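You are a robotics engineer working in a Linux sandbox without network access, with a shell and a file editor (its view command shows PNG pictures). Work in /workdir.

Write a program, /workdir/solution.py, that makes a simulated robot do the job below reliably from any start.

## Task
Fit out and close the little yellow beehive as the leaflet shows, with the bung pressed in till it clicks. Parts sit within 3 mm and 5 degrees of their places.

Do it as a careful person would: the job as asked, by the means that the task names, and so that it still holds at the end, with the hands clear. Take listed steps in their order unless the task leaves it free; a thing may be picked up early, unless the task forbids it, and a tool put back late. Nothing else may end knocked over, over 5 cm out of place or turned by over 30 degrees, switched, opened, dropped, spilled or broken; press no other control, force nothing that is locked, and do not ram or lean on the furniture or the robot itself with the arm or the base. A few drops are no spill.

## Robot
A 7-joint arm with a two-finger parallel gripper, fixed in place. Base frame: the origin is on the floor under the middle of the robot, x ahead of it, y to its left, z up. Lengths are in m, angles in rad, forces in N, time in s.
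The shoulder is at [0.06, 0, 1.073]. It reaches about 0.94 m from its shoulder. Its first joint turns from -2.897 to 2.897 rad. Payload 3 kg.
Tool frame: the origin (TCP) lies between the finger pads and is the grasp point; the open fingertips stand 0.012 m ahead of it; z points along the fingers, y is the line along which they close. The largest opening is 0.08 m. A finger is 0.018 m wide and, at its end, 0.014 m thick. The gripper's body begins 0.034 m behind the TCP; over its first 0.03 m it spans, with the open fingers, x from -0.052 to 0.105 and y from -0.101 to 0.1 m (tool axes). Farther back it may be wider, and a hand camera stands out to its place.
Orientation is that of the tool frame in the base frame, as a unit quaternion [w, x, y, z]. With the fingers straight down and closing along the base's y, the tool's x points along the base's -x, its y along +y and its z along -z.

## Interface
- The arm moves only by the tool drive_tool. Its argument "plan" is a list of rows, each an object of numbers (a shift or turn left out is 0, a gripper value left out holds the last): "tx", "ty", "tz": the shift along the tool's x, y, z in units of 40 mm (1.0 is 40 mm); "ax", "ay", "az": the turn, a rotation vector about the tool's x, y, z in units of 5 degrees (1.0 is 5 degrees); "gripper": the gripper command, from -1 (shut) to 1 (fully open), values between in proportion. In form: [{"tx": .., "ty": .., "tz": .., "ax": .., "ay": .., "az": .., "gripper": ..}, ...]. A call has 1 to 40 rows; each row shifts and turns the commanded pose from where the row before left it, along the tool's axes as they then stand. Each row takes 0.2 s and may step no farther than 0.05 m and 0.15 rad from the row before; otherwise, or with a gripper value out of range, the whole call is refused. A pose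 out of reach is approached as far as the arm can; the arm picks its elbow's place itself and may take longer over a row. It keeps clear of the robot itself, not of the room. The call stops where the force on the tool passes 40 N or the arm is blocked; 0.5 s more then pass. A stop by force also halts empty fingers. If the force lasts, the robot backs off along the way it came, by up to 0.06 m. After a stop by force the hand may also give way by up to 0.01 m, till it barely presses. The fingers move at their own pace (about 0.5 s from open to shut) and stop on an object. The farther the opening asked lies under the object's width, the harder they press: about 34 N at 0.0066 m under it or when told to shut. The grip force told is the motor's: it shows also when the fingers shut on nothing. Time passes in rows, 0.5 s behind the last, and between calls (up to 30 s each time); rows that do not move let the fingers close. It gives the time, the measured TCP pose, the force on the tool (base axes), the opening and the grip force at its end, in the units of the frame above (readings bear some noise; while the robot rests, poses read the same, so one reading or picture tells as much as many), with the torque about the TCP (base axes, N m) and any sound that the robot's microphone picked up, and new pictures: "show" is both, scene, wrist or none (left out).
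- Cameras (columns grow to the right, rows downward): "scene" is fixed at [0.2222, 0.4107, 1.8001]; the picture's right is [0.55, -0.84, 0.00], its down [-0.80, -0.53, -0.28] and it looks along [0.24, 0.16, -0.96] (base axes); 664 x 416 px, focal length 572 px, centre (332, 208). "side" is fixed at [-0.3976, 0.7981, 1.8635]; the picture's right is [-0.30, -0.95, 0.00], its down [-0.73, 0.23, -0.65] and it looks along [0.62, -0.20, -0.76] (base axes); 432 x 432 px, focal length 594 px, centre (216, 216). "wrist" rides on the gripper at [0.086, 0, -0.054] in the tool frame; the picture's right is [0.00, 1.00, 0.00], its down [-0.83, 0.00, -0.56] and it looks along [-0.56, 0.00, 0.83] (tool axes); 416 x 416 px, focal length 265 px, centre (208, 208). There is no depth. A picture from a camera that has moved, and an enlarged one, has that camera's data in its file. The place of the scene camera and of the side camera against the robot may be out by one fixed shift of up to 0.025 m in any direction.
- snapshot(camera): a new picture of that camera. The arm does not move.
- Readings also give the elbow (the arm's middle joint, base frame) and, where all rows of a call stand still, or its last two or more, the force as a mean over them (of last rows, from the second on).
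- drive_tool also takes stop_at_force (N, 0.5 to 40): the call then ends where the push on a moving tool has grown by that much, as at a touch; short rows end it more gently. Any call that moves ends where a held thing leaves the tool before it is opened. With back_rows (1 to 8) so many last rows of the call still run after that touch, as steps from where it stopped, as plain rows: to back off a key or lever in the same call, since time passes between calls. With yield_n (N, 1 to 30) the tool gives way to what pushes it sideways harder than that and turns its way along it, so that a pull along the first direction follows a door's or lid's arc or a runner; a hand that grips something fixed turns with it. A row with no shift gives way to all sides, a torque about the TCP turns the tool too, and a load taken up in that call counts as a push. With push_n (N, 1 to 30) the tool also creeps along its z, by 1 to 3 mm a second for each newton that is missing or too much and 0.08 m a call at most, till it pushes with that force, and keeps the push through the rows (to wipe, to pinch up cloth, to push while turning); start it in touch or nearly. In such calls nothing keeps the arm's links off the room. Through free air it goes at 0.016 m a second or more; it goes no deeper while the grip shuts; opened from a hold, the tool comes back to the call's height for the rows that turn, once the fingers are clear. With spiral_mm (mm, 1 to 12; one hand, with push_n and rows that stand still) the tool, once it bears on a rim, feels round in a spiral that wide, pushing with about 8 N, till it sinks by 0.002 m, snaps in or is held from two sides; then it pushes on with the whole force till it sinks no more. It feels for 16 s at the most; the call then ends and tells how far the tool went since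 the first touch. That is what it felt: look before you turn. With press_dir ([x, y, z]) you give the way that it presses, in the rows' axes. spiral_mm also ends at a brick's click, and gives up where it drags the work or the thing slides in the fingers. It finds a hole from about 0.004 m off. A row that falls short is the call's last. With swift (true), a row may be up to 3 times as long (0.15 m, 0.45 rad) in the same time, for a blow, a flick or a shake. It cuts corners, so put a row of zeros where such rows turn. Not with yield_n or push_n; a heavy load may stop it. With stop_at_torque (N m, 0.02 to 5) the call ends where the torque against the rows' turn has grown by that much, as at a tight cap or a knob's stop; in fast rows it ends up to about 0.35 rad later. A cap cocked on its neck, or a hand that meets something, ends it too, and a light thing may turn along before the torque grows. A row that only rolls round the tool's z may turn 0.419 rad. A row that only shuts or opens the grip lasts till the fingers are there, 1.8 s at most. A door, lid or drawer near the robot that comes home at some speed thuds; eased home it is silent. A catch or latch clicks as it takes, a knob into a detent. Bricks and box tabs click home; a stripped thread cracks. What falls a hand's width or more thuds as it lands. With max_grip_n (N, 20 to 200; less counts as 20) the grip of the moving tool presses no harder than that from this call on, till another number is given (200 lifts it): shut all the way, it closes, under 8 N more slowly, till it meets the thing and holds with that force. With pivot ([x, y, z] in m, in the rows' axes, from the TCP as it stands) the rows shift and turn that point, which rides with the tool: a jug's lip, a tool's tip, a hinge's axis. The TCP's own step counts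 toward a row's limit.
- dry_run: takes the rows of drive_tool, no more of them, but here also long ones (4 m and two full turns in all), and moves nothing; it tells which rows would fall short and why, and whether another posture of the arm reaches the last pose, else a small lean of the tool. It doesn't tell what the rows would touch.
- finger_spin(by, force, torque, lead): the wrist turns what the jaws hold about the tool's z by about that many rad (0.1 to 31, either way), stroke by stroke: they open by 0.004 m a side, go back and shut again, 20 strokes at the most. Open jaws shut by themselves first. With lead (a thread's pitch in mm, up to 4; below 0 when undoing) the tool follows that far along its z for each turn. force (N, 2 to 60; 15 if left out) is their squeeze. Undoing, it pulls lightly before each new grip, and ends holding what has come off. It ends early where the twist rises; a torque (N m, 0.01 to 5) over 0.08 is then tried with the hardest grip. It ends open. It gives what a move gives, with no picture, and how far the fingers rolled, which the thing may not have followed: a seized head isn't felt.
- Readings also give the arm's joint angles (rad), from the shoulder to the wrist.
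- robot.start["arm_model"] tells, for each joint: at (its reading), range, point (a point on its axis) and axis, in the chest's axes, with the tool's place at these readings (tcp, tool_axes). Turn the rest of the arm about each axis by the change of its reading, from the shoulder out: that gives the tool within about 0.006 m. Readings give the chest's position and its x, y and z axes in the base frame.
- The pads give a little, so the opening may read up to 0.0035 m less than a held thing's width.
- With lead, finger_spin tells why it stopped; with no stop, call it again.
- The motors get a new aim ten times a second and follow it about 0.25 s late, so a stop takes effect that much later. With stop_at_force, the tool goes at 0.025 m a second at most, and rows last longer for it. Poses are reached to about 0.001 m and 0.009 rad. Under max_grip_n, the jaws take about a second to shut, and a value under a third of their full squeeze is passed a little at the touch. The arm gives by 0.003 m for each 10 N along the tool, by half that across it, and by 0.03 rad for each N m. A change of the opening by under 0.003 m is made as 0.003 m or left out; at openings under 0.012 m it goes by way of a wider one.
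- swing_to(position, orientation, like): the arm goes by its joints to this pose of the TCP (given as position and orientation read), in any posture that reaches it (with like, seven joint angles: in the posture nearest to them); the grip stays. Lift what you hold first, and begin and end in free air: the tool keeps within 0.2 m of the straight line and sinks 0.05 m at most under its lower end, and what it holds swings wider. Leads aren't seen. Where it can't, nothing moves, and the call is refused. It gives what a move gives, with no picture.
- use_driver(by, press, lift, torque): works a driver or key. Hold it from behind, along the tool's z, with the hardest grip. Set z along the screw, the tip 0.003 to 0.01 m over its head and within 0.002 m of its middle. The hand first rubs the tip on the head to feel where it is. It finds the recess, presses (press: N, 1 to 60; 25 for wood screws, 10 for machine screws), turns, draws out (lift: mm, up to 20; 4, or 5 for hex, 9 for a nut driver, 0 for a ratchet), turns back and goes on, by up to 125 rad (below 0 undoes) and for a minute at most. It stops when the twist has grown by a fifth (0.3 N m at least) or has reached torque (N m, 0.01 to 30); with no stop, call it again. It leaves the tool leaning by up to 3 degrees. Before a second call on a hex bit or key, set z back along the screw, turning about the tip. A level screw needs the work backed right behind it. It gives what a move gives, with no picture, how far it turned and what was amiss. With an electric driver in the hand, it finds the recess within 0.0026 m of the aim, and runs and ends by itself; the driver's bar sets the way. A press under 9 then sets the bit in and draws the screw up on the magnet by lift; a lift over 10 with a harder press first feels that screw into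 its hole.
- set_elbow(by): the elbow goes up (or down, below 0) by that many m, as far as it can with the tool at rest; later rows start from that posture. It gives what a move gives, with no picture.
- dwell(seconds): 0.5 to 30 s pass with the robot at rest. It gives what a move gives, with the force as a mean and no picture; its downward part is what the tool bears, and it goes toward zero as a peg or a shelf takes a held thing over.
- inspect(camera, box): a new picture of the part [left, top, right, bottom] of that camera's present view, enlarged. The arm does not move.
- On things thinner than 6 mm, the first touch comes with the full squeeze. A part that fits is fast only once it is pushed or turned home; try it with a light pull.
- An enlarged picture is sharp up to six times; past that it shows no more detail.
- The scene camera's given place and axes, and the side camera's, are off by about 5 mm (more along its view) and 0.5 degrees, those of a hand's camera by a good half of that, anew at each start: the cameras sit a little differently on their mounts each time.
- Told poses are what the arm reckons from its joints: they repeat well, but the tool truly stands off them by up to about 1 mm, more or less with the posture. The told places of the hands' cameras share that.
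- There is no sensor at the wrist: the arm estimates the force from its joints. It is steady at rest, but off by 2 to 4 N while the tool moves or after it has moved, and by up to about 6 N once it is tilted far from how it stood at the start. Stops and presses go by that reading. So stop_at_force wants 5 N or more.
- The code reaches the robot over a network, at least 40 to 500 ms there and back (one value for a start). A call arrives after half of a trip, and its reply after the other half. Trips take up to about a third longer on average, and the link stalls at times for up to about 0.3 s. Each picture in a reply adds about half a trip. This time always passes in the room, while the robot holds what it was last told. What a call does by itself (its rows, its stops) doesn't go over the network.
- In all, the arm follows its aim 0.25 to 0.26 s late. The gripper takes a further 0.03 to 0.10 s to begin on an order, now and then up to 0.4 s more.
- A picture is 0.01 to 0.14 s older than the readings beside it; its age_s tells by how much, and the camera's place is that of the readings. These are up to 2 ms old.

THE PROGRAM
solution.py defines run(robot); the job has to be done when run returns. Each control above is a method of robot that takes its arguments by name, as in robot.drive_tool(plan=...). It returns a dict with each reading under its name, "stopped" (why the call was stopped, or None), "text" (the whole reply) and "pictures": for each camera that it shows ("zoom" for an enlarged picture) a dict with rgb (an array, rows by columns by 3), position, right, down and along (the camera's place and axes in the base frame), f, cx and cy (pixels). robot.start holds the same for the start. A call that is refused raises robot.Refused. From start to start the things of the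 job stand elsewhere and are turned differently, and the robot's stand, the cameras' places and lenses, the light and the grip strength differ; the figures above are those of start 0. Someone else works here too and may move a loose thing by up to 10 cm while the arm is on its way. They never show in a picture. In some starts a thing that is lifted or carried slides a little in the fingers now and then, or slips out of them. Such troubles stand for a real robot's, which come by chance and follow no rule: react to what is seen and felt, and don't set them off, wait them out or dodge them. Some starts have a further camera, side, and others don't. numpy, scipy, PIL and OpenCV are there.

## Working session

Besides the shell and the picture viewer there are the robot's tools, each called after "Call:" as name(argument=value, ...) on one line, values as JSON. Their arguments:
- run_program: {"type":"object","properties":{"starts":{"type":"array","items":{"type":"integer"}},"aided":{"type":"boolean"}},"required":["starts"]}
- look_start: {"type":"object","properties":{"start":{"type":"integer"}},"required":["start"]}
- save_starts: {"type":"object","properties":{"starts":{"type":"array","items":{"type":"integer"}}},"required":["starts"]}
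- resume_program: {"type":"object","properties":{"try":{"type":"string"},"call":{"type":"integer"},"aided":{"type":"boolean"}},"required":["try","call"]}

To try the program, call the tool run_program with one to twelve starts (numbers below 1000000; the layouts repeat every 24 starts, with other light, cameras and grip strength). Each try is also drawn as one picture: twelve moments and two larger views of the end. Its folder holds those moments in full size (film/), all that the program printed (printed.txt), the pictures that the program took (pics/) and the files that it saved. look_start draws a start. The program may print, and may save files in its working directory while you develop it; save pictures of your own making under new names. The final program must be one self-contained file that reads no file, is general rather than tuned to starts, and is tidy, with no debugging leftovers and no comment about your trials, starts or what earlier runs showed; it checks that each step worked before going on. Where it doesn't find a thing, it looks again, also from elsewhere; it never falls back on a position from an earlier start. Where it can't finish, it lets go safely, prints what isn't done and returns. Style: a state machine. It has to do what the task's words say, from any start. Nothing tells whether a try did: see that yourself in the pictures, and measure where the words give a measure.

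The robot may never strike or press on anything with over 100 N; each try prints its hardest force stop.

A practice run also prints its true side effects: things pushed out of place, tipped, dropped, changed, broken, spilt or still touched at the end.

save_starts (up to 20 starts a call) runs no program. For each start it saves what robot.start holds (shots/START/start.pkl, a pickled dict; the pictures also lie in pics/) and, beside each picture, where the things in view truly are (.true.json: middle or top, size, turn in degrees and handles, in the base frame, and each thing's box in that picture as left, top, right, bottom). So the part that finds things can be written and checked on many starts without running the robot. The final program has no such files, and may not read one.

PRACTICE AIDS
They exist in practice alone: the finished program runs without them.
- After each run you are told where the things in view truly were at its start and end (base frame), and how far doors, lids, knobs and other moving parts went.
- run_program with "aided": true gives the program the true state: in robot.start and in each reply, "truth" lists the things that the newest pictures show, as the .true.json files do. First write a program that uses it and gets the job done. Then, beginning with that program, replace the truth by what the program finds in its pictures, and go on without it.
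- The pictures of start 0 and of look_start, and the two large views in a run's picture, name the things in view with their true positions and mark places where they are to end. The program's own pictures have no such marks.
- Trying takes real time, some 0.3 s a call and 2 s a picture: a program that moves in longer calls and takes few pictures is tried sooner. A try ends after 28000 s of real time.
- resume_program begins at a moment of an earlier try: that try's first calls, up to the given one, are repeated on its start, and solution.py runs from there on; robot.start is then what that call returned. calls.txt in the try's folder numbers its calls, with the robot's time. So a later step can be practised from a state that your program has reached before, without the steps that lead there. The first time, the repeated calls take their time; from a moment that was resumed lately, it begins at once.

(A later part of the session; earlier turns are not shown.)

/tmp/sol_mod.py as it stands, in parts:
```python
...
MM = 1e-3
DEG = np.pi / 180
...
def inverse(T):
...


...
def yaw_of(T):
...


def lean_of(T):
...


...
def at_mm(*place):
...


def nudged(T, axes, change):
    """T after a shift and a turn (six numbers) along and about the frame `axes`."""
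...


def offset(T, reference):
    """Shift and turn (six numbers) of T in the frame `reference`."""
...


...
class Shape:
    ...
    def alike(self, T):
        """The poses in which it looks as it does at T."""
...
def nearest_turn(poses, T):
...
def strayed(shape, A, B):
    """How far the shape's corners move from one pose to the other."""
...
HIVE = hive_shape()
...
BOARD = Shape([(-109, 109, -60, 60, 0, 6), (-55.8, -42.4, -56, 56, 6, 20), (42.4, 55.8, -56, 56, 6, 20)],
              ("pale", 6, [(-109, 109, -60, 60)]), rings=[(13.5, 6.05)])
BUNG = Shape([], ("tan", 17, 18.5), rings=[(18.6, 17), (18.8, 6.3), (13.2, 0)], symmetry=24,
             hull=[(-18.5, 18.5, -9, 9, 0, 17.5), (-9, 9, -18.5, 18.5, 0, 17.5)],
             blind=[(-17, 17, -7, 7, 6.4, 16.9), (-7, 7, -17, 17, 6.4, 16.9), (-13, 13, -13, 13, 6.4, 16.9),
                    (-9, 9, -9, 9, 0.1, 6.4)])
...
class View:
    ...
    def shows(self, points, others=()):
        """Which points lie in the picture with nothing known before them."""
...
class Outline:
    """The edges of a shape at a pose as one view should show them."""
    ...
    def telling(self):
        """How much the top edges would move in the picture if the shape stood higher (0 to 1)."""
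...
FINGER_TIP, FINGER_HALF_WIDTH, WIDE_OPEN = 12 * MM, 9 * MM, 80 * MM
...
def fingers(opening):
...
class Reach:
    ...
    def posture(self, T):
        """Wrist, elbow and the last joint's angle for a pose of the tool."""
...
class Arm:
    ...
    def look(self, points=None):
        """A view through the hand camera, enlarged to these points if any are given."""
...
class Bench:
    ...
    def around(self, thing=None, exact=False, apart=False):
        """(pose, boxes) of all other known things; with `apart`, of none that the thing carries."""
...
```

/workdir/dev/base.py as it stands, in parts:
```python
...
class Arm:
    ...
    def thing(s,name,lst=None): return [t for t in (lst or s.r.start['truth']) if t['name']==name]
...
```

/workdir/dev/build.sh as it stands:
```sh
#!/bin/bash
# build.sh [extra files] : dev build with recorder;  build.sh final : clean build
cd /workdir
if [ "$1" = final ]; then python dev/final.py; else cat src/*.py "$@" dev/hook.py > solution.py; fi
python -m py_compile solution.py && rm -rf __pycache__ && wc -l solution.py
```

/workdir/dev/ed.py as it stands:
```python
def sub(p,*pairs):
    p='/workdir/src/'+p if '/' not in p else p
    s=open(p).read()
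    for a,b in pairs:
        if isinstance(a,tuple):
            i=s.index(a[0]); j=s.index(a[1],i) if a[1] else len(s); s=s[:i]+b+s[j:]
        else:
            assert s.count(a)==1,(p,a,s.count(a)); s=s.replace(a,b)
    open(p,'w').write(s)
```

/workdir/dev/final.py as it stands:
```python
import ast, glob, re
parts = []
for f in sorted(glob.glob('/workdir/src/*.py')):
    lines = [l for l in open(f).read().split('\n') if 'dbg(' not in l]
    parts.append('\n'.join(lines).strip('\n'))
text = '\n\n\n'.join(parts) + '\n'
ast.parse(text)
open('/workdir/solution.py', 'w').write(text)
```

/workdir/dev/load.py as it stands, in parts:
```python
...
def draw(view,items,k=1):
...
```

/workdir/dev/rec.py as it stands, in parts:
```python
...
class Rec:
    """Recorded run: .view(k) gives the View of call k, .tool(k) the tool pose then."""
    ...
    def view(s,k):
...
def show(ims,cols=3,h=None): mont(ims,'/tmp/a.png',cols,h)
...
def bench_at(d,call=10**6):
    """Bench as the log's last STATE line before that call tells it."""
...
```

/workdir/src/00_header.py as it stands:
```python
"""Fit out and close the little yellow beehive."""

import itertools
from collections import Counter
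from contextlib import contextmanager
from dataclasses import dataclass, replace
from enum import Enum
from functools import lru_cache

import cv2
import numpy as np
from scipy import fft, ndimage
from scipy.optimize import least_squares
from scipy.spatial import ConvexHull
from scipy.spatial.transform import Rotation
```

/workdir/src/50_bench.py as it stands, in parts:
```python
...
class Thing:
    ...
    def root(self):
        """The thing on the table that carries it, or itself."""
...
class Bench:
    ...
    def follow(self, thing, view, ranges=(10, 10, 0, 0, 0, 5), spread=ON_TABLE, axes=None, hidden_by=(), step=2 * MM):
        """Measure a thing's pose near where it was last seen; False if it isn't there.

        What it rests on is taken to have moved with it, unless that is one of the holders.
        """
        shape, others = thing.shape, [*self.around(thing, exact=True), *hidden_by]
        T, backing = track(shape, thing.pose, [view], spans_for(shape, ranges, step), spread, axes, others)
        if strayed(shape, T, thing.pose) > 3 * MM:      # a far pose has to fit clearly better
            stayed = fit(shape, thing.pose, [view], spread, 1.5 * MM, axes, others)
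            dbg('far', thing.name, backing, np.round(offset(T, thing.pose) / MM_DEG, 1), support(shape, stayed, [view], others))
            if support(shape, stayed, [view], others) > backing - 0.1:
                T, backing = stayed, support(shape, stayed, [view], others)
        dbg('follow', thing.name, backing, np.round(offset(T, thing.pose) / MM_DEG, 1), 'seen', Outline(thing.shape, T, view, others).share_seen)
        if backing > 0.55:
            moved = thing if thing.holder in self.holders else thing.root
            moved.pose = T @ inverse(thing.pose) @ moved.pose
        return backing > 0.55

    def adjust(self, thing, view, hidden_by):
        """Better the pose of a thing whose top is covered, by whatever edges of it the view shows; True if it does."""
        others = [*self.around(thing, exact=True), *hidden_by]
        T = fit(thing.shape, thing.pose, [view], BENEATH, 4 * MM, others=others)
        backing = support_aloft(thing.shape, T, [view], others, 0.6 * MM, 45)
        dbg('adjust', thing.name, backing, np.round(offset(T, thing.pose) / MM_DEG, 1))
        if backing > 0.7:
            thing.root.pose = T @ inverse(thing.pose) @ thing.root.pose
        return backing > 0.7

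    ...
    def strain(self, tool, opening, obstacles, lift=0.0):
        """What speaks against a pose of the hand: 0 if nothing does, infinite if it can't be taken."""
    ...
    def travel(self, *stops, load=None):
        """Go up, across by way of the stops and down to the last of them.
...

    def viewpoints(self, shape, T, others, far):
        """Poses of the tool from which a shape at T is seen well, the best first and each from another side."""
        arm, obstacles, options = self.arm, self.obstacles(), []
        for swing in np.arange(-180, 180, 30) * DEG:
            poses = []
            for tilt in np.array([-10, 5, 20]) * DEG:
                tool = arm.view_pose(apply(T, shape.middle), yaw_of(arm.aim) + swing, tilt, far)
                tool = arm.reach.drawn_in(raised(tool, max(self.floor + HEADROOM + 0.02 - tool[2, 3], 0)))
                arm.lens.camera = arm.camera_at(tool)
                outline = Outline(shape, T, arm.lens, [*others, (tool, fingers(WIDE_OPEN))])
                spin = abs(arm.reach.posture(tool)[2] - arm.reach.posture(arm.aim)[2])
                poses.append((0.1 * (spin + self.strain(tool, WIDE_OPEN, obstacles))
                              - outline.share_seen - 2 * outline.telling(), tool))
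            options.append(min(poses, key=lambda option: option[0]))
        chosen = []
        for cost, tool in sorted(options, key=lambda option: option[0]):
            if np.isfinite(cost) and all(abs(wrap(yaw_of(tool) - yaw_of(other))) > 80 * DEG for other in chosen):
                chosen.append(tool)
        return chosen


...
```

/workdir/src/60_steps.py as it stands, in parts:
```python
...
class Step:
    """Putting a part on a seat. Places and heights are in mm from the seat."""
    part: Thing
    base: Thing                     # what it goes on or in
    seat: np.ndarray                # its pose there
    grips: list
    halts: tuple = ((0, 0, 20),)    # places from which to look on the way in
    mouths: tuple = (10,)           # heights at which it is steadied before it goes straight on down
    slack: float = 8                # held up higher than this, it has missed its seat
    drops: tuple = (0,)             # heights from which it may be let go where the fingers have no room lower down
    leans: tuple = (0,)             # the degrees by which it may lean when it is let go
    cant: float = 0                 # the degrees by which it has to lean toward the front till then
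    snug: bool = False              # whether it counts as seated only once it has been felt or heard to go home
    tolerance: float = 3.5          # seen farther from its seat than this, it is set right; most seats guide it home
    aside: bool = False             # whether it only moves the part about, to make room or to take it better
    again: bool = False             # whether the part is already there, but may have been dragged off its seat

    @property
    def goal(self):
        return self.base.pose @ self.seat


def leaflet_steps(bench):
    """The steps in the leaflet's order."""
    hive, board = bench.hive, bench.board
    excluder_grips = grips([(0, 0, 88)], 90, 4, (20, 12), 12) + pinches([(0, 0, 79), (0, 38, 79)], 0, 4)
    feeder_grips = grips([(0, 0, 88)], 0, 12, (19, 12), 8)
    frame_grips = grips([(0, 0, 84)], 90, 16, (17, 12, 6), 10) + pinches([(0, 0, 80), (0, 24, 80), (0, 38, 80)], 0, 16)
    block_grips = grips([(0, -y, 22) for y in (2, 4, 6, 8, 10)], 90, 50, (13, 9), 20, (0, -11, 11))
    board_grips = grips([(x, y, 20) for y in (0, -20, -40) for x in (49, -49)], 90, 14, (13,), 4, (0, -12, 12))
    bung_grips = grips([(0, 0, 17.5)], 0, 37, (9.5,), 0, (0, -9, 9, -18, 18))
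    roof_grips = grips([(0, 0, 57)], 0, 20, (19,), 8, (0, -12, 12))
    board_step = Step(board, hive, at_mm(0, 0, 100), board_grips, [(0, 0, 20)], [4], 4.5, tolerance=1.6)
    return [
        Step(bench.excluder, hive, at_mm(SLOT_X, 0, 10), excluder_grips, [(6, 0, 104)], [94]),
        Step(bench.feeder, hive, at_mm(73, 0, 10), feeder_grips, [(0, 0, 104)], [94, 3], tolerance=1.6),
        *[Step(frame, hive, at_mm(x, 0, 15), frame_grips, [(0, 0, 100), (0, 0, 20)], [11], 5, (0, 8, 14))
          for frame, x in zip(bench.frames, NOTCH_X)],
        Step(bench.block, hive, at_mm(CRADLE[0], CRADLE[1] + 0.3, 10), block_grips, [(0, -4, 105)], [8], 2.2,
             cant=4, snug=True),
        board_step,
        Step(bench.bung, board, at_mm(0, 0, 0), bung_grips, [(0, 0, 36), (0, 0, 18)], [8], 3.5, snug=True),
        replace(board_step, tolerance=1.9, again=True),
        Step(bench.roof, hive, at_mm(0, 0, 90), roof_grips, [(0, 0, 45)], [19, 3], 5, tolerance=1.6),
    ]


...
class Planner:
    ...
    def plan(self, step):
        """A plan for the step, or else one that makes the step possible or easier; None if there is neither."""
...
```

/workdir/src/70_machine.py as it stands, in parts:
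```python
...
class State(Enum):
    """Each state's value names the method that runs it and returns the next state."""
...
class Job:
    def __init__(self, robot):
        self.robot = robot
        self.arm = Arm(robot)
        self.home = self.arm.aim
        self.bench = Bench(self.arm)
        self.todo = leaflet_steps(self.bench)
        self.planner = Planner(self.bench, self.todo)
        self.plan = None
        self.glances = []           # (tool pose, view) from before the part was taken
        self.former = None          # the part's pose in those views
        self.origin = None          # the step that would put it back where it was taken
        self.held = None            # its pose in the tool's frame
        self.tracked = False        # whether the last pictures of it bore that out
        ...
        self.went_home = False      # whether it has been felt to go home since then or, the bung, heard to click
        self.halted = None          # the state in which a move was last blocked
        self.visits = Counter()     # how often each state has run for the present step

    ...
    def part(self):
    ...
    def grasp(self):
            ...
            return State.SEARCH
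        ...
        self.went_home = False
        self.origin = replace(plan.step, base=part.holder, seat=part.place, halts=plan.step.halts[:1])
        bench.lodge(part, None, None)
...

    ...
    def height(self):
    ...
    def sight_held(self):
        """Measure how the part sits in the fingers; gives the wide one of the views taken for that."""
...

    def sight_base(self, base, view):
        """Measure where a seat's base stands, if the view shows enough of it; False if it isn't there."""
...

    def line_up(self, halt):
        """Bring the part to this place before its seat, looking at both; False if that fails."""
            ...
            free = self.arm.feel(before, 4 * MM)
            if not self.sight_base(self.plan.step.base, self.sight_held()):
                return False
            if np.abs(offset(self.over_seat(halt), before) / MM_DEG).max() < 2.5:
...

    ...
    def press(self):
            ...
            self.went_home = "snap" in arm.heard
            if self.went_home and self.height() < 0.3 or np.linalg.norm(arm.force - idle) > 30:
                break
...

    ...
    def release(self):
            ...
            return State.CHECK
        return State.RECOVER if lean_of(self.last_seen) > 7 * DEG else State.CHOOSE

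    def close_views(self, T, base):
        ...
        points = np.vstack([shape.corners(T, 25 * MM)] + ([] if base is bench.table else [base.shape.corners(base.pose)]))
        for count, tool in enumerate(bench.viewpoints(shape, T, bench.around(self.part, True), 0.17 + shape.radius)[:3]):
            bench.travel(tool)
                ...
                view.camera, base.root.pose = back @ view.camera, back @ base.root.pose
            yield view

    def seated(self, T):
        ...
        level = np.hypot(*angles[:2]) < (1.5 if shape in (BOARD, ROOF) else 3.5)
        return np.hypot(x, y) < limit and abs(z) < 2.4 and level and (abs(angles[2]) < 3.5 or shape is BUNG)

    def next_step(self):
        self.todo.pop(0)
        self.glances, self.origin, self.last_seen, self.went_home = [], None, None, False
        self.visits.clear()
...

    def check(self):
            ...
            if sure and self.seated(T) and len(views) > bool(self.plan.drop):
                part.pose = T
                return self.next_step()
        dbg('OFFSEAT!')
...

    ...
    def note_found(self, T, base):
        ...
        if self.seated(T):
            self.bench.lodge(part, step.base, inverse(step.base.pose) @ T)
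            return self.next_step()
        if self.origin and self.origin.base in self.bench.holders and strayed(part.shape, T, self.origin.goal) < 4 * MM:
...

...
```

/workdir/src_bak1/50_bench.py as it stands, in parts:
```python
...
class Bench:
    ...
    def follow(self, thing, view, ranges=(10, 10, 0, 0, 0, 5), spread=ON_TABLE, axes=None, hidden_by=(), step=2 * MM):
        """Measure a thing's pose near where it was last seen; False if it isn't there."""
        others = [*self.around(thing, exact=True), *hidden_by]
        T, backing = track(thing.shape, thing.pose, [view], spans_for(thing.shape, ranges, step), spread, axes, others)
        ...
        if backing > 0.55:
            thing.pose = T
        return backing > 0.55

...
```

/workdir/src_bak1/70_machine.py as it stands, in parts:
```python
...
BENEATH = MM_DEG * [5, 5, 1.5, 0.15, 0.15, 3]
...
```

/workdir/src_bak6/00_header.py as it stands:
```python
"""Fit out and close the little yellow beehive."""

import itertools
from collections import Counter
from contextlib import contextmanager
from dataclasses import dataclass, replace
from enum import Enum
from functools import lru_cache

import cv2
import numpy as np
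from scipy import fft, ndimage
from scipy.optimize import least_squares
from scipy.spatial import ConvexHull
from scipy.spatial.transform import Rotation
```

Call:
resume_program(try="041_start106", call=441, aided=true)

```text
start 106: the program crashed; ended at 787 s after 1 calls; force stops 0; side effects: mh bung is still touched; picture: runs/044_start106/film.png
truly, at the start (base frame, m): comb frame middle [0.346, 0.5, 0.797], turned 135.0 degrees; comb frame middle [0.313, 0.533, 0.797], turned 135.0 degrees; comb frame middle [0.28, 0.567, 0.797], turned 135.0 degrees; comb frame middle [0.247, 0.6, 0.797], turned 135.0 degrees; queen excluder middle [0.453, 0.602, 0.789], turned 134.0 degrees; bee feeder middle [0.593, 0.595, 0.784], turned -138.0 degrees; entrance block middle [0.367, 0.634, 0.751], turned -153.0 degrees; crown board middle [0.674, 0.072, 0.75], turned -93.0 degrees; hive roof middle [0.787, 0.296, 0.768], turned 130.0 degrees; feed hole bung middle [0.403, 0.736, 0.749], turned -108.0 degrees; beehive leaflet middle [0.298, 0.297, 0.873], turned 136.0 degrees; frame holder middle [0.297, 0.55, 0.79], turned 135.0 degrees
truly, at the end (base frame, m): comb frame middle [0.556, 0.371, 0.797], turned 135.0 degrees; comb frame middle [0.532, 0.395, 0.797], turned 135.0 degrees; comb frame middle [0.508, 0.419, 0.797], turned 135.0 degrees; comb frame middle [0.483, 0.442, 0.797], turned 135.0 degrees; queen excluder middle [0.466, 0.46, 0.794], turned 135.0 degrees; bee feeder middle [0.447, 0.479, 0.794], turned 135.0 degrees; entrance block middle [0.571, 0.458, 0.761], turned 135.0 degrees; crown board middle [0.498, 0.427, 0.85], turned -45.0 degrees; hive roof middle [0.787, 0.296, 0.768], turned 130.0 degrees; feed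 hole bung middle [0.498, 0.427, 0.851], turned -123.0 degrees; mating hive body middle [0.512, 0.44, 0.79], turned 135.0 degrees; excluder holder middle [0.452, 0.603, 0.751], turned 133.0 degrees; beehive leaflet middle [0.298, 0.297, 0.873], turned 136.0 degrees; frame holder middle [0.297, 0.55, 0.79], turned 135.0 degrees
Traceback (most recent call last):
  File "solution.py", line 28, in run
    _show('before',robot.snapshot(camera='wrist')|{k:robot.start[k] for k in('position','force','stopped')})
    ~~~~~^^^^^^^^^^^^^^^^^^^^^^^^^^^^^^^^^^^^^^^^^^^^^^^^^^^^^^^^^^^^^^^^^^^^^^^^^^^^^^^^^^^^^^^^^^^^^^^^^^^
  File "solution.py", line 20, in _show
    print(tag,np.round(np.array(r['position'])/MM,1),r['force'],r.get('heard',''),(r['stopped'] or '')[:70],[(n[:5],np.round(np.array(t[n]['centre'])/MM,1).tolist(),t[n]['yaw'],t[n]['tilt']) for n in ('crown board','feed hole bung','mating hive body') if n in t] if tag!='p' else '')
                                               ^^
NameError: name 'MM' is not defined
```

Call:
resume_program(try="042_start109", call=455, aided=true)

```text
start 109: the program crashed; ended at 829 s after 1 calls; force stops 0; side effects: mh bung is still touched; picture: runs/045_start109/film.png
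truly, at the start (base frame, m): comb frame middle [0.56, 0.504, 0.797], turned -50.0 degrees; comb frame middle [0.59, 0.468, 0.797], turned -50.0 degrees; comb frame middle [0.62, 0.432, 0.797], turned -50.0 degrees; comb frame middle [0.65, 0.396, 0.797], turned -50.0 degrees; queen excluder middle [0.453, 0.395, 0.789], turned -51.0 degrees; bee feeder middle [0.53, 0.31, 0.784], turned -54.0 degrees; entrance block middle [0.596, 0.247, 0.751], turned 61.0 degrees; crown board middle [0.232, 0.827, 0.75], turned -45.0 degrees; hive roof middle [0.082, 0.744, 0.768], turned 138.0 degrees; feed hole bung middle [0.706, 0.349, 0.749], turned -173.0 degrees
truly, at the end (base frame, m): comb frame middle [0.329, 0.655, 0.797], turned -45.0 degrees; comb frame middle [0.352, 0.631, 0.797], turned -45.0 degrees; comb frame middle [0.377, 0.607, 0.797], turned -45.0 degrees; comb frame middle [0.401, 0.582, 0.797], turned -45.0 degrees; queen excluder middle [0.418, 0.565, 0.794], turned -45.0 degrees; bee feeder middle [0.437, 0.546, 0.794], turned -45.0 degrees; entrance block middle [0.313, 0.567, 0.761], turned -45.0 degrees; crown board middle [0.386, 0.597, 0.85], turned -44.0 degrees; hive roof middle [0.082, 0.744, 0.768], turned 138.0 degrees; feed hole bung middle [0.386, 0.598, 0.851], turned -173.0 degrees; mating hive body middle [0.373, 0.585, 0.79], turned -45.0 degrees; beehive leaflet middle [0.554, 0.766, 0.873], turned -45.0 degrees; excluder holder middle [0.454, 0.393, 0.751], turned -51.0 degrees; frame holder middle [0.605, 0.45, 0.79], turned -50.0 degrees
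Traceback (most recent call last):
  File "solution.py", line 28, in run
    _show('before',robot.snapshot(camera='wrist')|{k:robot.start[k] for k in('position','force','stopped')})
    ~~~~~^^^^^^^^^^^^^^^^^^^^^^^^^^^^^^^^^^^^^^^^^^^^^^^^^^^^^^^^^^^^^^^^^^^^^^^^^^^^^^^^^^^^^^^^^^^^^^^^^^^
  File "solution.py", line 20, in _show
    print(tag,np.round(np.array(r['position'])/MM,1),r['force'],r.get('heard',''),(r['stopped'] or '')[:70],[(n[:5],np.round(np.array(t[n]['centre'])/MM,1).tolist(),t[n]['yaw'],t[n]['tilt']) for n in ('crown board','feed hole bung','mating hive body') if n in t] if tag!='p' else '')
                                               ^^
NameError: name 'MM' is not defined
```

```bash
cd /workdir; (cat src/00_header.py src/10_geometry.py; cat dev/x_press.py) > solution.py
```

```text
(no output)
```

Call:
resume_program(try="042_start111", call=425, aided=true)

```text
start 111: the program ran to its end; ended at 816 s after 10 calls; force stops 0; side effects: none; picture: runs/046_start111/film.png
truly, at the start (base frame, m): comb frame middle [0.625, 0.445, 0.797], turned -44.0 degrees; comb frame middle [0.658, 0.412, 0.797], turned -44.0 degrees; comb frame middle [0.692, 0.38, 0.797], turned -44.0 degrees; comb frame middle [0.726, 0.347, 0.797], turned -44.0 degrees; queen excluder middle [0.506, 0.35, 0.789], turned -34.0 degrees; bee feeder middle [0.606, 0.265, 0.784], turned -26.0 degrees; entrance block middle [0.39, 0.392, 0.751], turned 141.0 degrees; crown board middle [0.299, 0.763, 0.75], turned -45.0 degrees; hive roof middle [0.173, 0.665, 0.768], turned -50.0 degrees; feed hole bung middle [0.789, 0.302, 0.749], turned -175.0 degrees; excluder holder middle [0.508, 0.349, 0.751], turned -34.0 degrees; frame holder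 middle [0.675, 0.396, 0.79], turned -44.0 degrees
truly, at the end (base frame, m): entrance block middle [0.383, 0.497, 0.761], turned 135.0 degrees; crown board middle [0.454, 0.532, 0.85], turned -43.0 degrees; hive roof middle [0.173, 0.665, 0.768], turned -50.0 degrees; feed hole bung middle [0.454, 0.532, 0.849], turned -168.0 degrees; mating hive body middle [0.443, 0.514, 0.79], turned -45.0 degrees; excluder holder middle [0.507, 0.349, 0.751], turned -34.0 degrees; beehive leaflet middle [0.611, 0.71, 0.873], turned -45.0 degrees; frame holder middle [0.675, 0.396, 0.79], turned -44.0 degrees
before [455.8 528.  863.6] [-1.9, -0.7, 2.5]  stopped in row 6: the force on the tool changed by as much as was aske [('crown', [456.0, 527.0, 850.0], -45.0, 0), ('feed ', [456.0, 527.0, 851.0], -175.0, 1), ('matin', [443.0, 514.0, 790.0], -45.0, 0)]
touch [455.  527.5 872.6] [-1.7, 0.4, 2.5]  stopped in row 5: the force on the tool changed by as much as was aske [('crown', [454.0, 532.0, 850.0], -43.0, 0), ('feed ', [454.0, 532.0, 851.0], -168.0, 0), ('matin', [443.0, 514.0, 790.0], -45.0, 0)]
p [455.7 527.9 872.3] [-2.9, -0.5, 6.7]   
p [455.7 528.2 871.9] [-4.4, -2.6, 11.7]   
p [455.5 528.  871.4] [-5.6, -3.9, 16.4] snap  
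after [455.2 527.9 877.3] [-1.8, -0.8, -0.5]   [('crown', [454.0, 532.0, 850.0], -43.0, 0), ('feed ', [454.0, 532.0, 849.0], -168.0, 0), ('matin', [443.0, 514.0, 790.0], -45.0, 0)]
open [455.3 527.9 877.5] [-1.8, -0.8, -0.6]   [('crown', [454.0, 532.0, 850.0], -43.0, 0), ('feed ', [454.0, 532.0, 849.0], -168.0, 0), ('matin', [443.0, 514.0, 790.0], -45.0, 0)]
```

Call:
resume_program(try="041_start106", call=441, aided=true)

```text
start 106: the program ran to its end; ended at 799 s after 10 calls; force stops 0; side effects: none; picture: runs/047_start106/film.png
truly, at the start (base frame, m): comb frame middle [0.346, 0.5, 0.797], turned 135.0 degrees; comb frame middle [0.313, 0.533, 0.797], turned 135.0 degrees; comb frame middle [0.28, 0.567, 0.797], turned 135.0 degrees; comb frame middle [0.247, 0.6, 0.797], turned 135.0 degrees; queen excluder middle [0.453, 0.602, 0.789], turned 134.0 degrees; bee feeder middle [0.593, 0.595, 0.784], turned -138.0 degrees; entrance block middle [0.367, 0.634, 0.751], turned -153.0 degrees; crown board middle [0.674, 0.072, 0.75], turned -93.0 degrees; hive roof middle [0.787, 0.296, 0.768], turned 130.0 degrees; feed hole bung middle [0.403, 0.736, 0.749], turned -108.0 degrees; beehive leaflet middle [0.298, 0.297, 0.873], turned 136.0 degrees; frame holder middle [0.297, 0.55, 0.79], turned 135.0 degrees
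truly, at the end (base frame, m): entrance block middle [0.571, 0.458, 0.761], turned 135.0 degrees; crown board middle [0.501, 0.426, 0.85], turned -44.0 degrees; hive roof middle [0.787, 0.296, 0.768], turned 130.0 degrees; feed hole bung middle [0.501, 0.426, 0.849], turned -127.0 degrees; mating hive body middle [0.512, 0.44, 0.79], turned 135.0 degrees; excluder holder middle [0.452, 0.603, 0.751], turned 133.0 degrees; beehive leaflet middle [0.298, 0.297, 0.873], turned 136.0 degrees; frame holder middle [0.297, 0.55, 0.79], turned 135.0 degrees
before [497.  425.6 863.1] [-1.3, -0.9, 1.0]  stopped in row 7: the force on the tool changed by as much as was aske [('crown', [498.0, 427.0, 850.0], -45.0, 0), ('feed ', [498.0, 427.0, 851.0], -123.0, 0), ('matin', [512.0, 440.0, 790.0], 135.0, 0)]
touch [497.2 425.6 874. ] [0.2, -0.3, -0.6]  stopped in row 5: the force on the tool changed by as much as was aske [('crown', [498.0, 427.0, 850.0], -45.0, 0), ('feed ', [498.0, 428.0, 851.0], -123.0, 0), ('matin', [512.0, 440.0, 790.0], 135.0, 0)]
p [497.4 425.5 873.8] [-0.6, -1.2, 4.7]   
p [497.4 425.6 873.6] [0.5, -0.8, 9.3]   
p [497.5 425.4 872.6] [-2.8, -2.7, 14.3] snap  
after [497.1 425.4 878.1] [-0.1, 0.1, -2.3]   [('crown', [501.0, 426.0, 850.0], -44.0, 0), ('feed ', [501.0, 426.0, 849.0], -127.0, 0), ('matin', [512.0, 440.0, 790.0], 135.0, 0)]
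open [497.1 425.4 878. ] [0.1, 0.2, -2.1]   [('crown', [501.0, 426.0, 850.0], -44.0, 0), ('feed ', [501.0, 426.0, 849.0], -127.0, 0), ('matin', [512.0, 440.0, 790.0], 135.0, 0)]
```

Call:
resume_program(try="042_start109", call=455, aided=true)

```text
start 109: the program ran to its end; ended at 841 s after 11 calls; force stops 0; side effects: none; picture: runs/048_start109/film.png
truly, at the start (base frame, m): comb frame middle [0.56, 0.504, 0.797], turned -50.0 degrees; comb frame middle [0.59, 0.468, 0.797], turned -50.0 degrees; comb frame middle [0.62, 0.432, 0.797], turned -50.0 degrees; comb frame middle [0.65, 0.396, 0.797], turned -50.0 degrees; queen excluder middle [0.453, 0.395, 0.789], turned -51.0 degrees; bee feeder middle [0.53, 0.31, 0.784], turned -54.0 degrees; entrance block middle [0.596, 0.247, 0.751], turned 61.0 degrees; crown board middle [0.232, 0.827, 0.75], turned -45.0 degrees; hive roof middle [0.082, 0.744, 0.768], turned 138.0 degrees; feed hole bung middle [0.706, 0.349, 0.749], turned -173.0 degrees
truly, at the end (base frame, m): entrance block middle [0.313, 0.567, 0.761], turned -45.0 degrees; crown board middle [0.385, 0.598, 0.85], turned -45.0 degrees; hive roof middle [0.082, 0.744, 0.768], turned 138.0 degrees; feed hole bung middle [0.385, 0.598, 0.849], turned -175.0 degrees; mating hive body middle [0.373, 0.585, 0.79], turned -45.0 degrees; beehive leaflet middle [0.554, 0.766, 0.873], turned -45.0 degrees; excluder holder middle [0.454, 0.393, 0.751], turned -51.0 degrees; frame holder middle [0.605, 0.45, 0.79], turned -50.0 degrees
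before [385.1 597.8 859.9] [0.3, -0.8, -1.0]  stopped in row 7: the force on the tool changed by as much as was aske [('crown', [386.0, 597.0, 850.0], -44.0, 0), ('feed ', [386.0, 598.0, 851.0], -173.0, 1), ('matin', [373.0, 585.0, 790.0], -45.0, 0)]
touch [384.9 597.4 871.6] [-0.3, -0.6, -0.2]  stopped in row 5: the force on the tool changed by as much as was aske [('crown', [386.0, 597.0, 850.0], -44.0, 0), ('feed ', [386.0, 598.0, 851.0], -173.0, 0), ('matin', [373.0, 585.0, 790.0], -45.0, 0)]
p [385.2 597.8 871.5] [-0.9, -0.8, 4.6]   
p [385.4 598.  871.3] [-0.7, -1.5, 9.5]   
p [385.7 598.1 871.2] [-1.9, -3.7, 14.9]   
p [385.8 597.8 870.2] [-2.4, -5.0, 19.4] snap  
after [384.9 597.  875.7] [0.0, 0.0, -0.9]   [('crown', [385.0, 598.0, 850.0], -45.0, 0), ('feed ', [385.0, 598.0, 849.0], -175.0, 0), ('matin', [373.0, 585.0, 790.0], -45.0, 0)]
open [384.9 597.  875.8] [0.1, 0.0, -0.9]   [('crown', [385.0, 598.0, 850.0], -45.0, 0), ('feed ', [385.0, 598.0, 849.0], -175.0, 0), ('matin', [373.0, 585.0, 790.0], -45.0, 0)]
```

```bash
cd /workdir/dev; ./build.sh; cat > /tmp/x.py <<'E'
from rec import *
ims=[]
for run,ks,kb in (('042_start111',(387,442,444,446),395),('042_start109',(410,474),417)):
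    r=Rec(run); b=bench_at(run,kb)
    for k in ks:
        v=r.view(k); ims.append(draw(v,[(HIVE,b.hive.pose,b.around(b.hive,exact=True))],2))
show(ims,3,520)
E
PYTHONPATH=.:$PYTHONPATH python /tmp/x.py
```

```text
2391 solution.py
```

View /tmp/a.png

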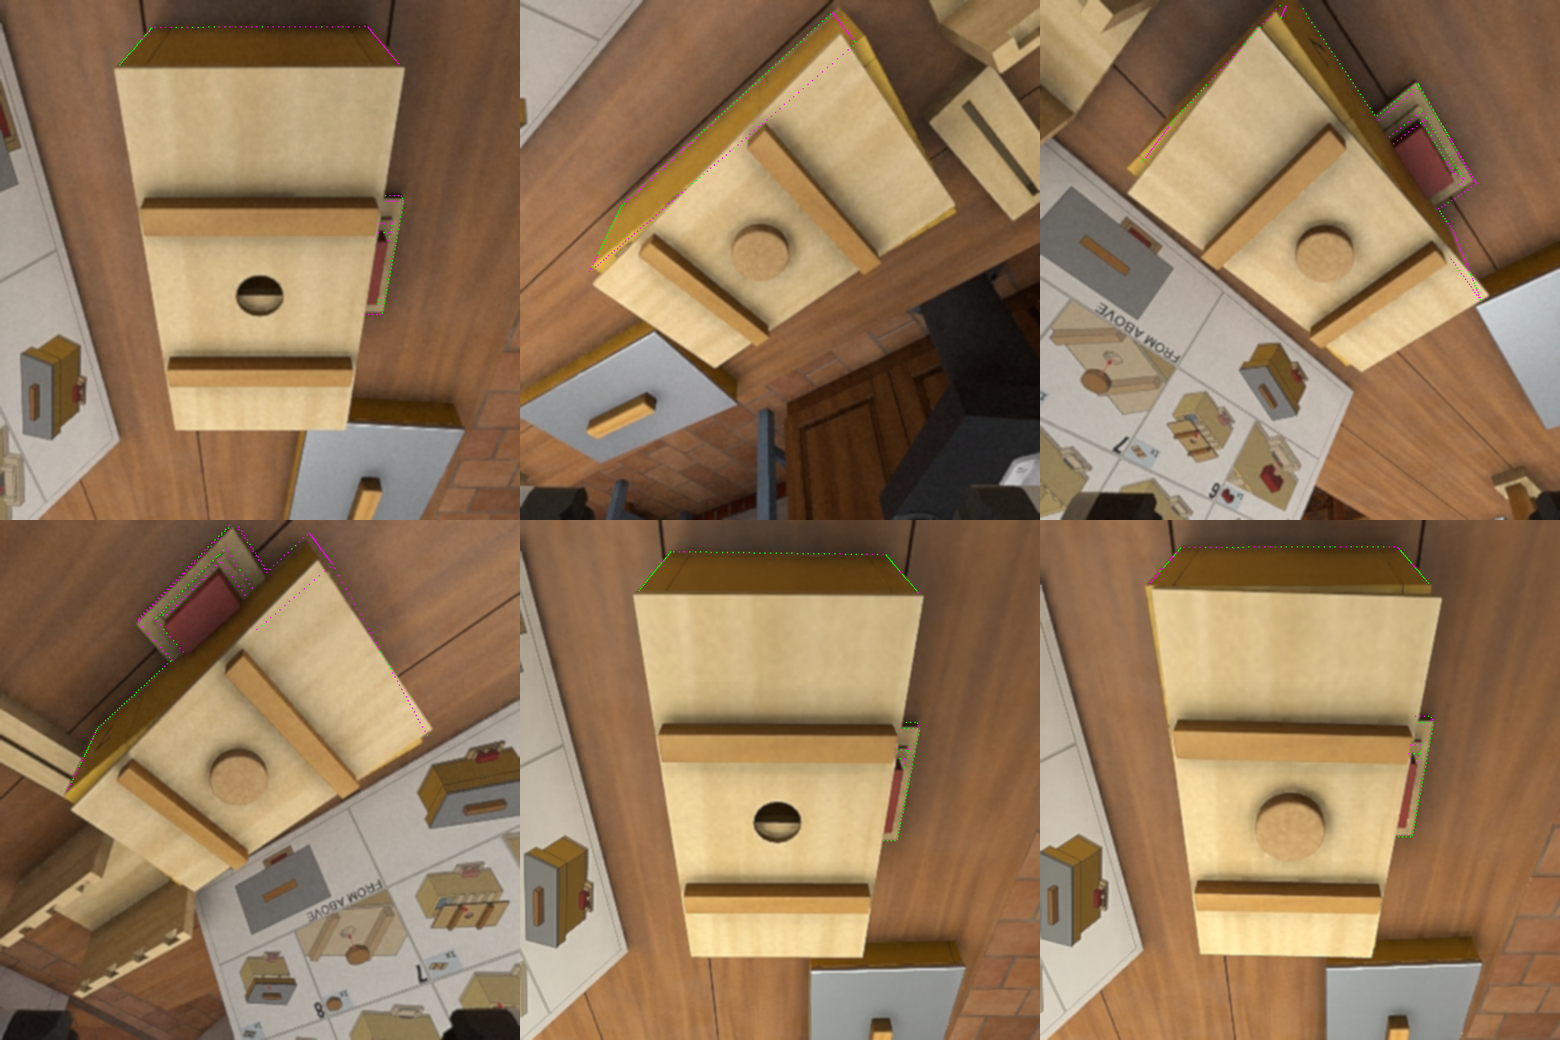

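```bash
cd /workdir/dev; python - <<'E'
from ed import sub
sub('50_bench.py',
(('''        """Measure a thing's pose near where it was last seen; False if it isn't there.
''','''        shape, others = thing.shape, [*self.around(thing, exact=True), *hidden_by]'''),'''        """Measure a thing's pose near where it was last seen; False if it isn't there."""
'''),
('''            moved = thing if thing.holder in self.holders else thing.root
            moved.pose = T @ inverse(thing.pose) @ moved.pose
''','''            thing.pose = T
'''),
('''            thing.root.pose = T @ inverse(thing.pose) @ thing.root.pose
''','''            thing.pose = T
'''),
('''    def viewpoints(self, shape, T, others, far):
        """Poses of the tool from which a shape at T is seen well, the best first and each from another side."""
        arm, obstacles, options = self.arm, self.obstacles(), []
''','''    def viewpoints(self, part, T, base):
        """Poses of the tool from which a part at T and its base are seen well, the best first, each from another side."""
        arm, shape, obstacles, options = self.arm, part.shape, self.obstacles(), []
'''),
('''yaw_of(arm.aim) + swing, tilt, far)''','''yaw_of(arm.aim) + swing, tilt, 0.17 + shape.radius)'''),
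(('''                outline = Outline(shape, T, arm.lens,''','''        chosen = []'''),
'''                outline = Outline(shape, T, arm.lens, [*self.around(part, True), (tool, fingers(WIDE_OPEN))])
                spin = abs(arm.reach.posture(tool)[2] - arm.reach.posture(arm.aim)[2])
                cost = 0.1 * (spin + self.strain(tool, WIDE_OPEN, obstacles)) - outline.share_seen - 2 * outline.telling()
                if base is self.hive:
                    cost -= 3 * min(Outline(HIVE, base.pose, arm.lens, [(T, shape.hull)]).share_seen, 0.3)
                poses.append((cost, tool))
            options.append(min(poses, key=first))
'''),
('''sorted(options, key=lambda option: option[0])''','''sorted(options, key=first)'''))
sub('60_steps.py',
('''    again: bool = False  ''','''    over: "Step" = None             # the step that seats a part over which this one has to go
    again: bool = False  '''),
('''    def goal(self):
        return self.base.pose @ self.seat
''','''    def goal(self):
        """The part's pose on its seat; if it goes over another part, it shares its play with that."""
        goal = self.base.pose @ self.seat
        if self.over is None or self.over.part.holder is not self.base:
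            return goal
        under, seat = self.over.part, self.over.goal
        return nudged(goal, seat, offset(nearest_turn(under.shape.alike(under.pose), seat), seat) * [0.4, 0.4, 0, 0, 0, 0.5])
'''),
('''    board_step = Step(board, hive, at_mm(0, 0, 100), board_grips, [(0, 0, 20)], [4], 4.5, tolerance=1.6)
''','''    board_step = Step(board, hive, at_mm(0, 0, 100), board_grips, [(0, 0, 20)], [4], 4.5, tolerance=2.3)
    board_again = replace(board_step, tolerance=1.7, again=True)
'''),
('''        replace(board_step, tolerance=1.9, again=True),
''','''        board_again,
'''),
('''[(0, 0, 45)], [19, 3], 5, tolerance=1.6),''','''[(0, 0, 45)], [19, 3], 5,
             snug=True, tolerance=1.6, over=board_again),'''))
sub('70_machine.py',
(('''    def sight_base(self, base, view):''','''    def line_up('''),
'''    def sight_base(self, base, view, T):
        """Measure where a base stands, with the part at T. False if it isn't there, None if too little of it shows."""
        bench, hidden_by = self.bench, [(T, self.part.shape.hull)]
        if base is bench.table:
            return None
        seen = Outline(base.shape, base.pose, view, [*bench.around(base), *hidden_by]).share_seen
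        if (seen < 0.4 and bench.adjust(base, view, hidden_by)
                or seen > 0.13 and bench.follow(base, view, (8, 8, 0, 0, 0, 4), BENEATH, hidden_by=hidden_by)):
            return True
        return None if seen < 0.4 else False

'''),
('''            if not self.sight_base(self.plan.step.base, self.sight_held()):
''','''            view = self.sight_held()
            if self.sight_base(self.plan.step.base, view, self.arm.tool @ self.held) is False:
'''),
(('''        for count, tool in enumerate(bench.viewpoints(''','''            yield view'''),
'''        measured = False
        for tool in bench.viewpoints(self.part, T, base)[:3]:
            bench.travel(tool)
            view, was = arm.look(points), base.pose
            found = self.sight_base(base, view, T)
            if measured and strayed(base.shape, was, base.pose) < 4 * MM:
                view.camera, base.pose = was @ inverse(base.pose) @ view.camera, was
            measured = measured or found
'''),
('''            if self.went_home and self.height() < 0.3 or np.linalg''','''            if self.went_home or np.linalg'''),
('''        return np.hypot(x, y) < limit and abs(z) < 2.4 and level and (abs(angles[2]) < 3.5 or shape is BUNG)''',
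'''        square = abs(angles[2]) < (0.55 * limit if shape is BOARD else 3.5) or shape is BUNG
        return np.hypot(x, y) < limit and abs(z) < 2.4 and level and square'''),
('''halts=plan.step.halts[:1])''','''halts=plan.step.halts[:1], over=None)'''),
('''        return State.RECOVER if lean_of(self.last_seen) > 7 * DEG else State.CHOOSE
''','''        if step is self.origin and step.base is self.bench.table and self.todo[0].over and self.reworks < 2:
            self.reworks += 1
            return self.go_on_with([self.todo[0].over, *self.todo])
        return State.RECOVER if lean_of(self.last_seen) > 7 * DEG else State.CHOOSE
'''),
('''    def next_step(self):
        self.todo.pop(0)
''','''    def go_on_with(self, steps):
        self.todo = steps
'''),
('''                part.pose = T
                return self.next_step()''','''                part.pose = T
                return self.go_on_with(self.todo[1:])'''),
('''inverse(step.base.pose) @ T)
            return self.next_step()''','''inverse(step.base.pose) @ T)
            return self.go_on_with(self.todo[1:])'''),
('''        self.halted = None  ''','''        self.reworks = 0            # how often a step has been gone over again because the next one kept failing
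        self.halted = None  '''),
)
E
grep -n "viewpoints\|sight_base\|next_step" ../src/*.py *.py | grep -v "^../src"; ./build.sh; STEPS=3 python mkres.py 042_start111 387; ./build.sh /tmp/res.py
```

```text
2404 solution.py
bung
2420 solution.py
```

Call:
resume_program(try="042_start111", call=387)

```text
start 111: the program ran to its end; ended at 1146 s after 217 calls; force stops 0; side effects: none; picture: runs/049_start111/film.png
truly, at the start (base frame, m): comb frame middle [0.625, 0.445, 0.797], turned -44.0 degrees; comb frame middle [0.658, 0.412, 0.797], turned -44.0 degrees; comb frame middle [0.692, 0.38, 0.797], turned -44.0 degrees; comb frame middle [0.726, 0.347, 0.797], turned -44.0 degrees; queen excluder middle [0.506, 0.35, 0.789], turned -34.0 degrees; bee feeder middle [0.606, 0.265, 0.784], turned -26.0 degrees; entrance block middle [0.39, 0.392, 0.751], turned 141.0 degrees; crown board middle [0.299, 0.763, 0.75], turned -45.0 degrees; hive roof middle [0.173, 0.665, 0.768], turned -50.0 degrees; feed hole bung middle [0.789, 0.302, 0.749], turned -175.0 degrees; excluder holder middle [0.508, 0.349, 0.751], turned -34.0 degrees; frame holder middle [0.675, 0.396, 0.79], turned -44.0 degrees
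truly, at the end (base frame, m): comb frame middle [0.398, 0.584, 0.797], turned -45.0 degrees; comb frame middle [0.423, 0.56, 0.797], turned -45.0 degrees; comb frame middle [0.447, 0.535, 0.797], turned -45.0 degrees; comb frame middle [0.471, 0.511, 0.797], turned -45.0 degrees; queen excluder middle [0.489, 0.494, 0.794], turned -45.0 degrees; bee feeder middle [0.508, 0.476, 0.794], turned -45.0 degrees; entrance block middle [0.383, 0.497, 0.761], turned 135.0 degrees; crown board middle [0.456, 0.527, 0.85], turned -45.0 degrees; hive roof middle [0.173, 0.665, 0.768], turned -50.0 degrees; feed hole bung middle [0.298, 0.761, 0.749], turned -73.0 degrees; grooved post middle [0.111, 0.978, 0.81], turned 45.0 degrees; beehive leaflet middle [0.611, 0.71, 0.873], turned -45.0 degrees; mating hive body middle [0.443, 0.514, 0.79], turned -45.0 degrees; grooved post middle [0.07, 1.019, 0.81], turned 45.0 degrees; gauze panel middle [-0.037, 0.914, 0.794], turned 45.0 degrees
Not done: bung, crown board, roof
```

```bash
cd /workdir/dev; grep -v "STATE\|cand\|travel\|HUNT\|singly\|find\|LOCATE\|STOP stopped in row [0-9]*: the force on the tool changed" ../runs/049_start111/log.txt | cut -c1-170 | head -120
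```

```text
[1] mount [-4.14  0.62  7.91  0.15 -0.13  0.2 ]
[1] == FIND_HIVE bung
[1] == GLANCE bung
[7] == CHOOSE bung
[7] plan 1.586 [ 1.2  0.  21.6] tilt -12 entry [-0.  0.  0.  0. -0. -0.] drop 0.000
[12] follow bung 0.872 [-1.3 -0.4 -0.  -0.  -0.  -0. ] seen 1.000
[12] == GRASP bung
[14] follow bung 0.794 [ 0.4  1.5 -0.1 -0.  -0.  -0. ] seen 1.000
[21] at grasp [-0.11 -0.02  0.44  0.07  0.11 -0.04] [-1.5  0.2  3.3]
[22] shut 35.900 [0.   0.05 0.62 0.08 0.1  0.06] [-1.6  0.3  3.1]
[23] == CARRY bung
[27] == INSERT bung
[30] held 0.447 [-0.  -0.  -0.2 -0.1 -0.   0. ]
[30] far crown board 0.058 [ 2.   7.7  0.  -0.   0.   1.2] 0.009
[30] follow crown board 0.009 [-0. -0.  0. -0.  0.  0.] seen 0.573
[30] INSERT FAILED 35.796
[30] == RETRY bung
[31] == INSERT bung
[34] held 0.547 [-0.2 -0.1 -0.9 -0.2  0.   0.1]
[34] far crown board 0.079 [ 7.8  7.8 -0.   0.  -0.   1.1] 0.009
[34] follow crown board 0.009 [-0.4  0.3 -0.1  0.   0.  -0. ] seen 0.564
[34] INSERT FAILED 35.812
[34] == RETRY bung
[35] == INSERT bung
[38] held 0.488 [-0.3 -0.1 -1.  -0.5 -0.   0.1]
[38] far crown board 0.070 [ 6.4  7.7  0.1 -0.  -0.   0.1] 0.013
[38] follow crown board 0.013 [ 0.1  0.1 -0.   0.  -0.  -0.3] seen 0.575
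[38] INSERT FAILED 35.152
[38] == RETRY bung
[39] == INSERT bung
[42] held 0.518 [-0.2 -0.2 -1.  -0.7 -0.   0.1]
[42] far crown board 0.046 [ 8.4  7.7  0.1 -0.  -0.   0.2] 0.020
[42] follow crown board 0.020 [-0.   0.1 -0.   0.   0.   0.1] seen 0.566
[42] INSERT FAILED 35.251
[42] == RETRY bung
[43] == INSERT bung
[46] held 0.515 [-0.2 -0.3 -0.8 -0.7 -0.1  0.2]
[46] far crown board 0.074 [ 7.7  7.9 -0.   0.  -0.   0.2] 0.012
[46] follow crown board 0.012 [ 0.   0.1 -0.   0.  -0.  -0. ] seen 0.562
[46] INSERT FAILED 35.152
[46] == RETRY bung
[47] == INSERT bung
[50] held 0.486 [-0.3 -0.3 -1.4 -0.8 -0.1  0.2]
[50] far crown board 0.053 [ 2.4  7.5  0.1  0.  -0.   1.3] 0.004
[50] follow crown board 0.004 [ 0.3 -0.2  0.  -0.  -0.  -0. ] seen 0.569
[50] INSERT FAILED 35.256
[50] == RETRY bung
[51] == INSERT bung
[54] held 0.502 [-0.1 -0.4 -1.2 -0.7 -0.1  0.2]
[54] far crown board 0.077 [ 8.5  8.   0.  -0.   0.   1. ] 0.021
[54] follow crown board 0.021 [-0.2  0.1 -0.   0.  -0.   0. ] seen 0.566
[54] INSERT FAILED 34.928
[54] == RETRY bung
[55] == PUT_BACK bung
[55] == CARRY bung
[58] == INSERT bung
[61] held 0.528 [-0.1 -0.3 -1.3 -0.7 -0.2  0.1]
[67] mouth True [ 0.1  0.2  7.8 -0.  -0.3  0.1]
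[68] down False [-0.5  0.   0.7 -0.  -0.3  0.1] [-1.8 -0.2  3.4]
[68] == RELEASE bung
[70] == CHOOSE bung
[70] plan 2.729 [-0.8  0.  21.1] tilt 8 entry [-0.  0.  0.  0.  0.  0.] drop 0.000
[75] follow bung 0.949 [-0.  -0.2  0.1  0.   0.  -0. ] seen 1.000
[75] == GRASP bung
[77] follow bung 0.736 [-0.6  0.6 -0.2 -0.  -0.   0. ] seen 1.000
[83] at grasp [ 0.23 -0.1   0.14 -0.16 -0.   -0.  ] [-1.2 -0.2  1.5]
[84] shut 35.700 [ 0.23 -0.1   0.14 -0.16 -0.   -0.  ] [-1.2 -0.3  1.5]
[85] == CARRY bung
[88] == INSERT bung
[91] held 0.651 [ 0.  -0.  -0.2  0.  -0.1  0. ]
[91] far crown board 0.065 [-2.4  0.2 -0.  -0.   0.   1.2] 0.052
[91] follow crown board 0.052 [-0.3  0.1  0.1  0.   0.   0.1] seen 0.544
[91] INSERT FAILED 33.886
[91] == RETRY bung
[92] == INSERT bung
[95] held 0.697 [ 0.1 -0.1 -1.2  0.2 -0.   0. ]
[95] far crown board 0.056 [-2.4  2.4  0.   0.  -0.   0.1] 0.045
[95] follow crown board 0.045 [ 0.1 -0.1  0.   0.  -0.   0.1] seen 0.551
[95] INSERT FAILED 33.914
[95] == RETRY bung
[96] == INSERT bung
[99] held 0.684 [ 0.1 -0.1 -0.8  0.1 -0.   0. ]
[99] far crown board 0.067 [-8.1  0.1 -0.1 -0.   0.   2. ] 0.049
[99] follow crown board 0.049 [ 0.  -0.1 -0.   0.   0.   0. ] seen 0.548
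[99] INSERT FAILED 32.878
[99] == RETRY bung
[100] == INSERT bung
[103] held 0.691 [-0.1  0.  -0.6 -0.1  0.  -0. ]
[103] far crown board 0.063 [ 0.1  5.4  0.   0.  -0.   3.9] 0.073
[103] follow crown board 0.073 [ 0.3  0.2 -0.1 -0.   0.  -0.2] seen 0.548
[103] INSERT FAILED 33.575
[103] == RETRY bung
[104] == INSERT bung
[107] held 0.696 [-0.2  0.1 -0.6 -0.2  0.1 -0. ]
[107] far crown board 0.062 [0.2 8.5 0.1 0.  0.  2.3] 0.060
[107] follow crown board 0.060 [ 0.1  0.2  0.  -0.   0.  -0.2] seen 0.548
[107] INSERT FAILED 33.570
[107] == RETRY bung
[108] == INSERT bung
[111] held 0.655 [-0.3 -0.  -0.7 -0.2  0.1 -0. ]
[111] far crown board 0.068 [-1.9  0.4  0.   0.  -0.   1.3] 0.057
[111] follow crown board 0.057 [ 0.1  0.   0.  -0.   0.  -0.1] seen 0.544
[111] INSERT FAILED 33.114
[111] == RETRY bung
[112] == INSERT bung
[115] held 0.656 [-0.4  0.  -0.4 -0.3  0.2 -0. ]
[115] far crown board 0.067 [-8.5  7.6 -0.1 -0.   0.   2.4] 0.047
[115] follow crown board 0.047 [ 0.4 -0.1  0.   0.   0.  -0.1] seen 0.551
[115] INSERT FAILED 33.520
[115] == RETRY bung
[116] == PUT_BACK bung
[116] == CARRY bung
[119] == INSERT bung
[122] held 0.650 [-0.4  0.1 -0.9 -0.4  0.2 -0. ]
[131] mouth True [-0.   0.2  7.7 -0.3 -0.1  0.4]
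[132] down False [ 0.2  0.2  0.6 -0.3 -0.1  0.4] [-2.9 -0.4  2.6]
[132] == RELEASE bung
[134] == CHOOSE bung
[134] plan 3.081 [ 1.2  0.  21.6] tilt -12 entry [-0.  0.  0.  0. -0. -0.] drop 0.000
[139] follow bung 0.923 [ 0.7 -0.5 -0.  -0.  -0.  -0. ] seen 1.000
```

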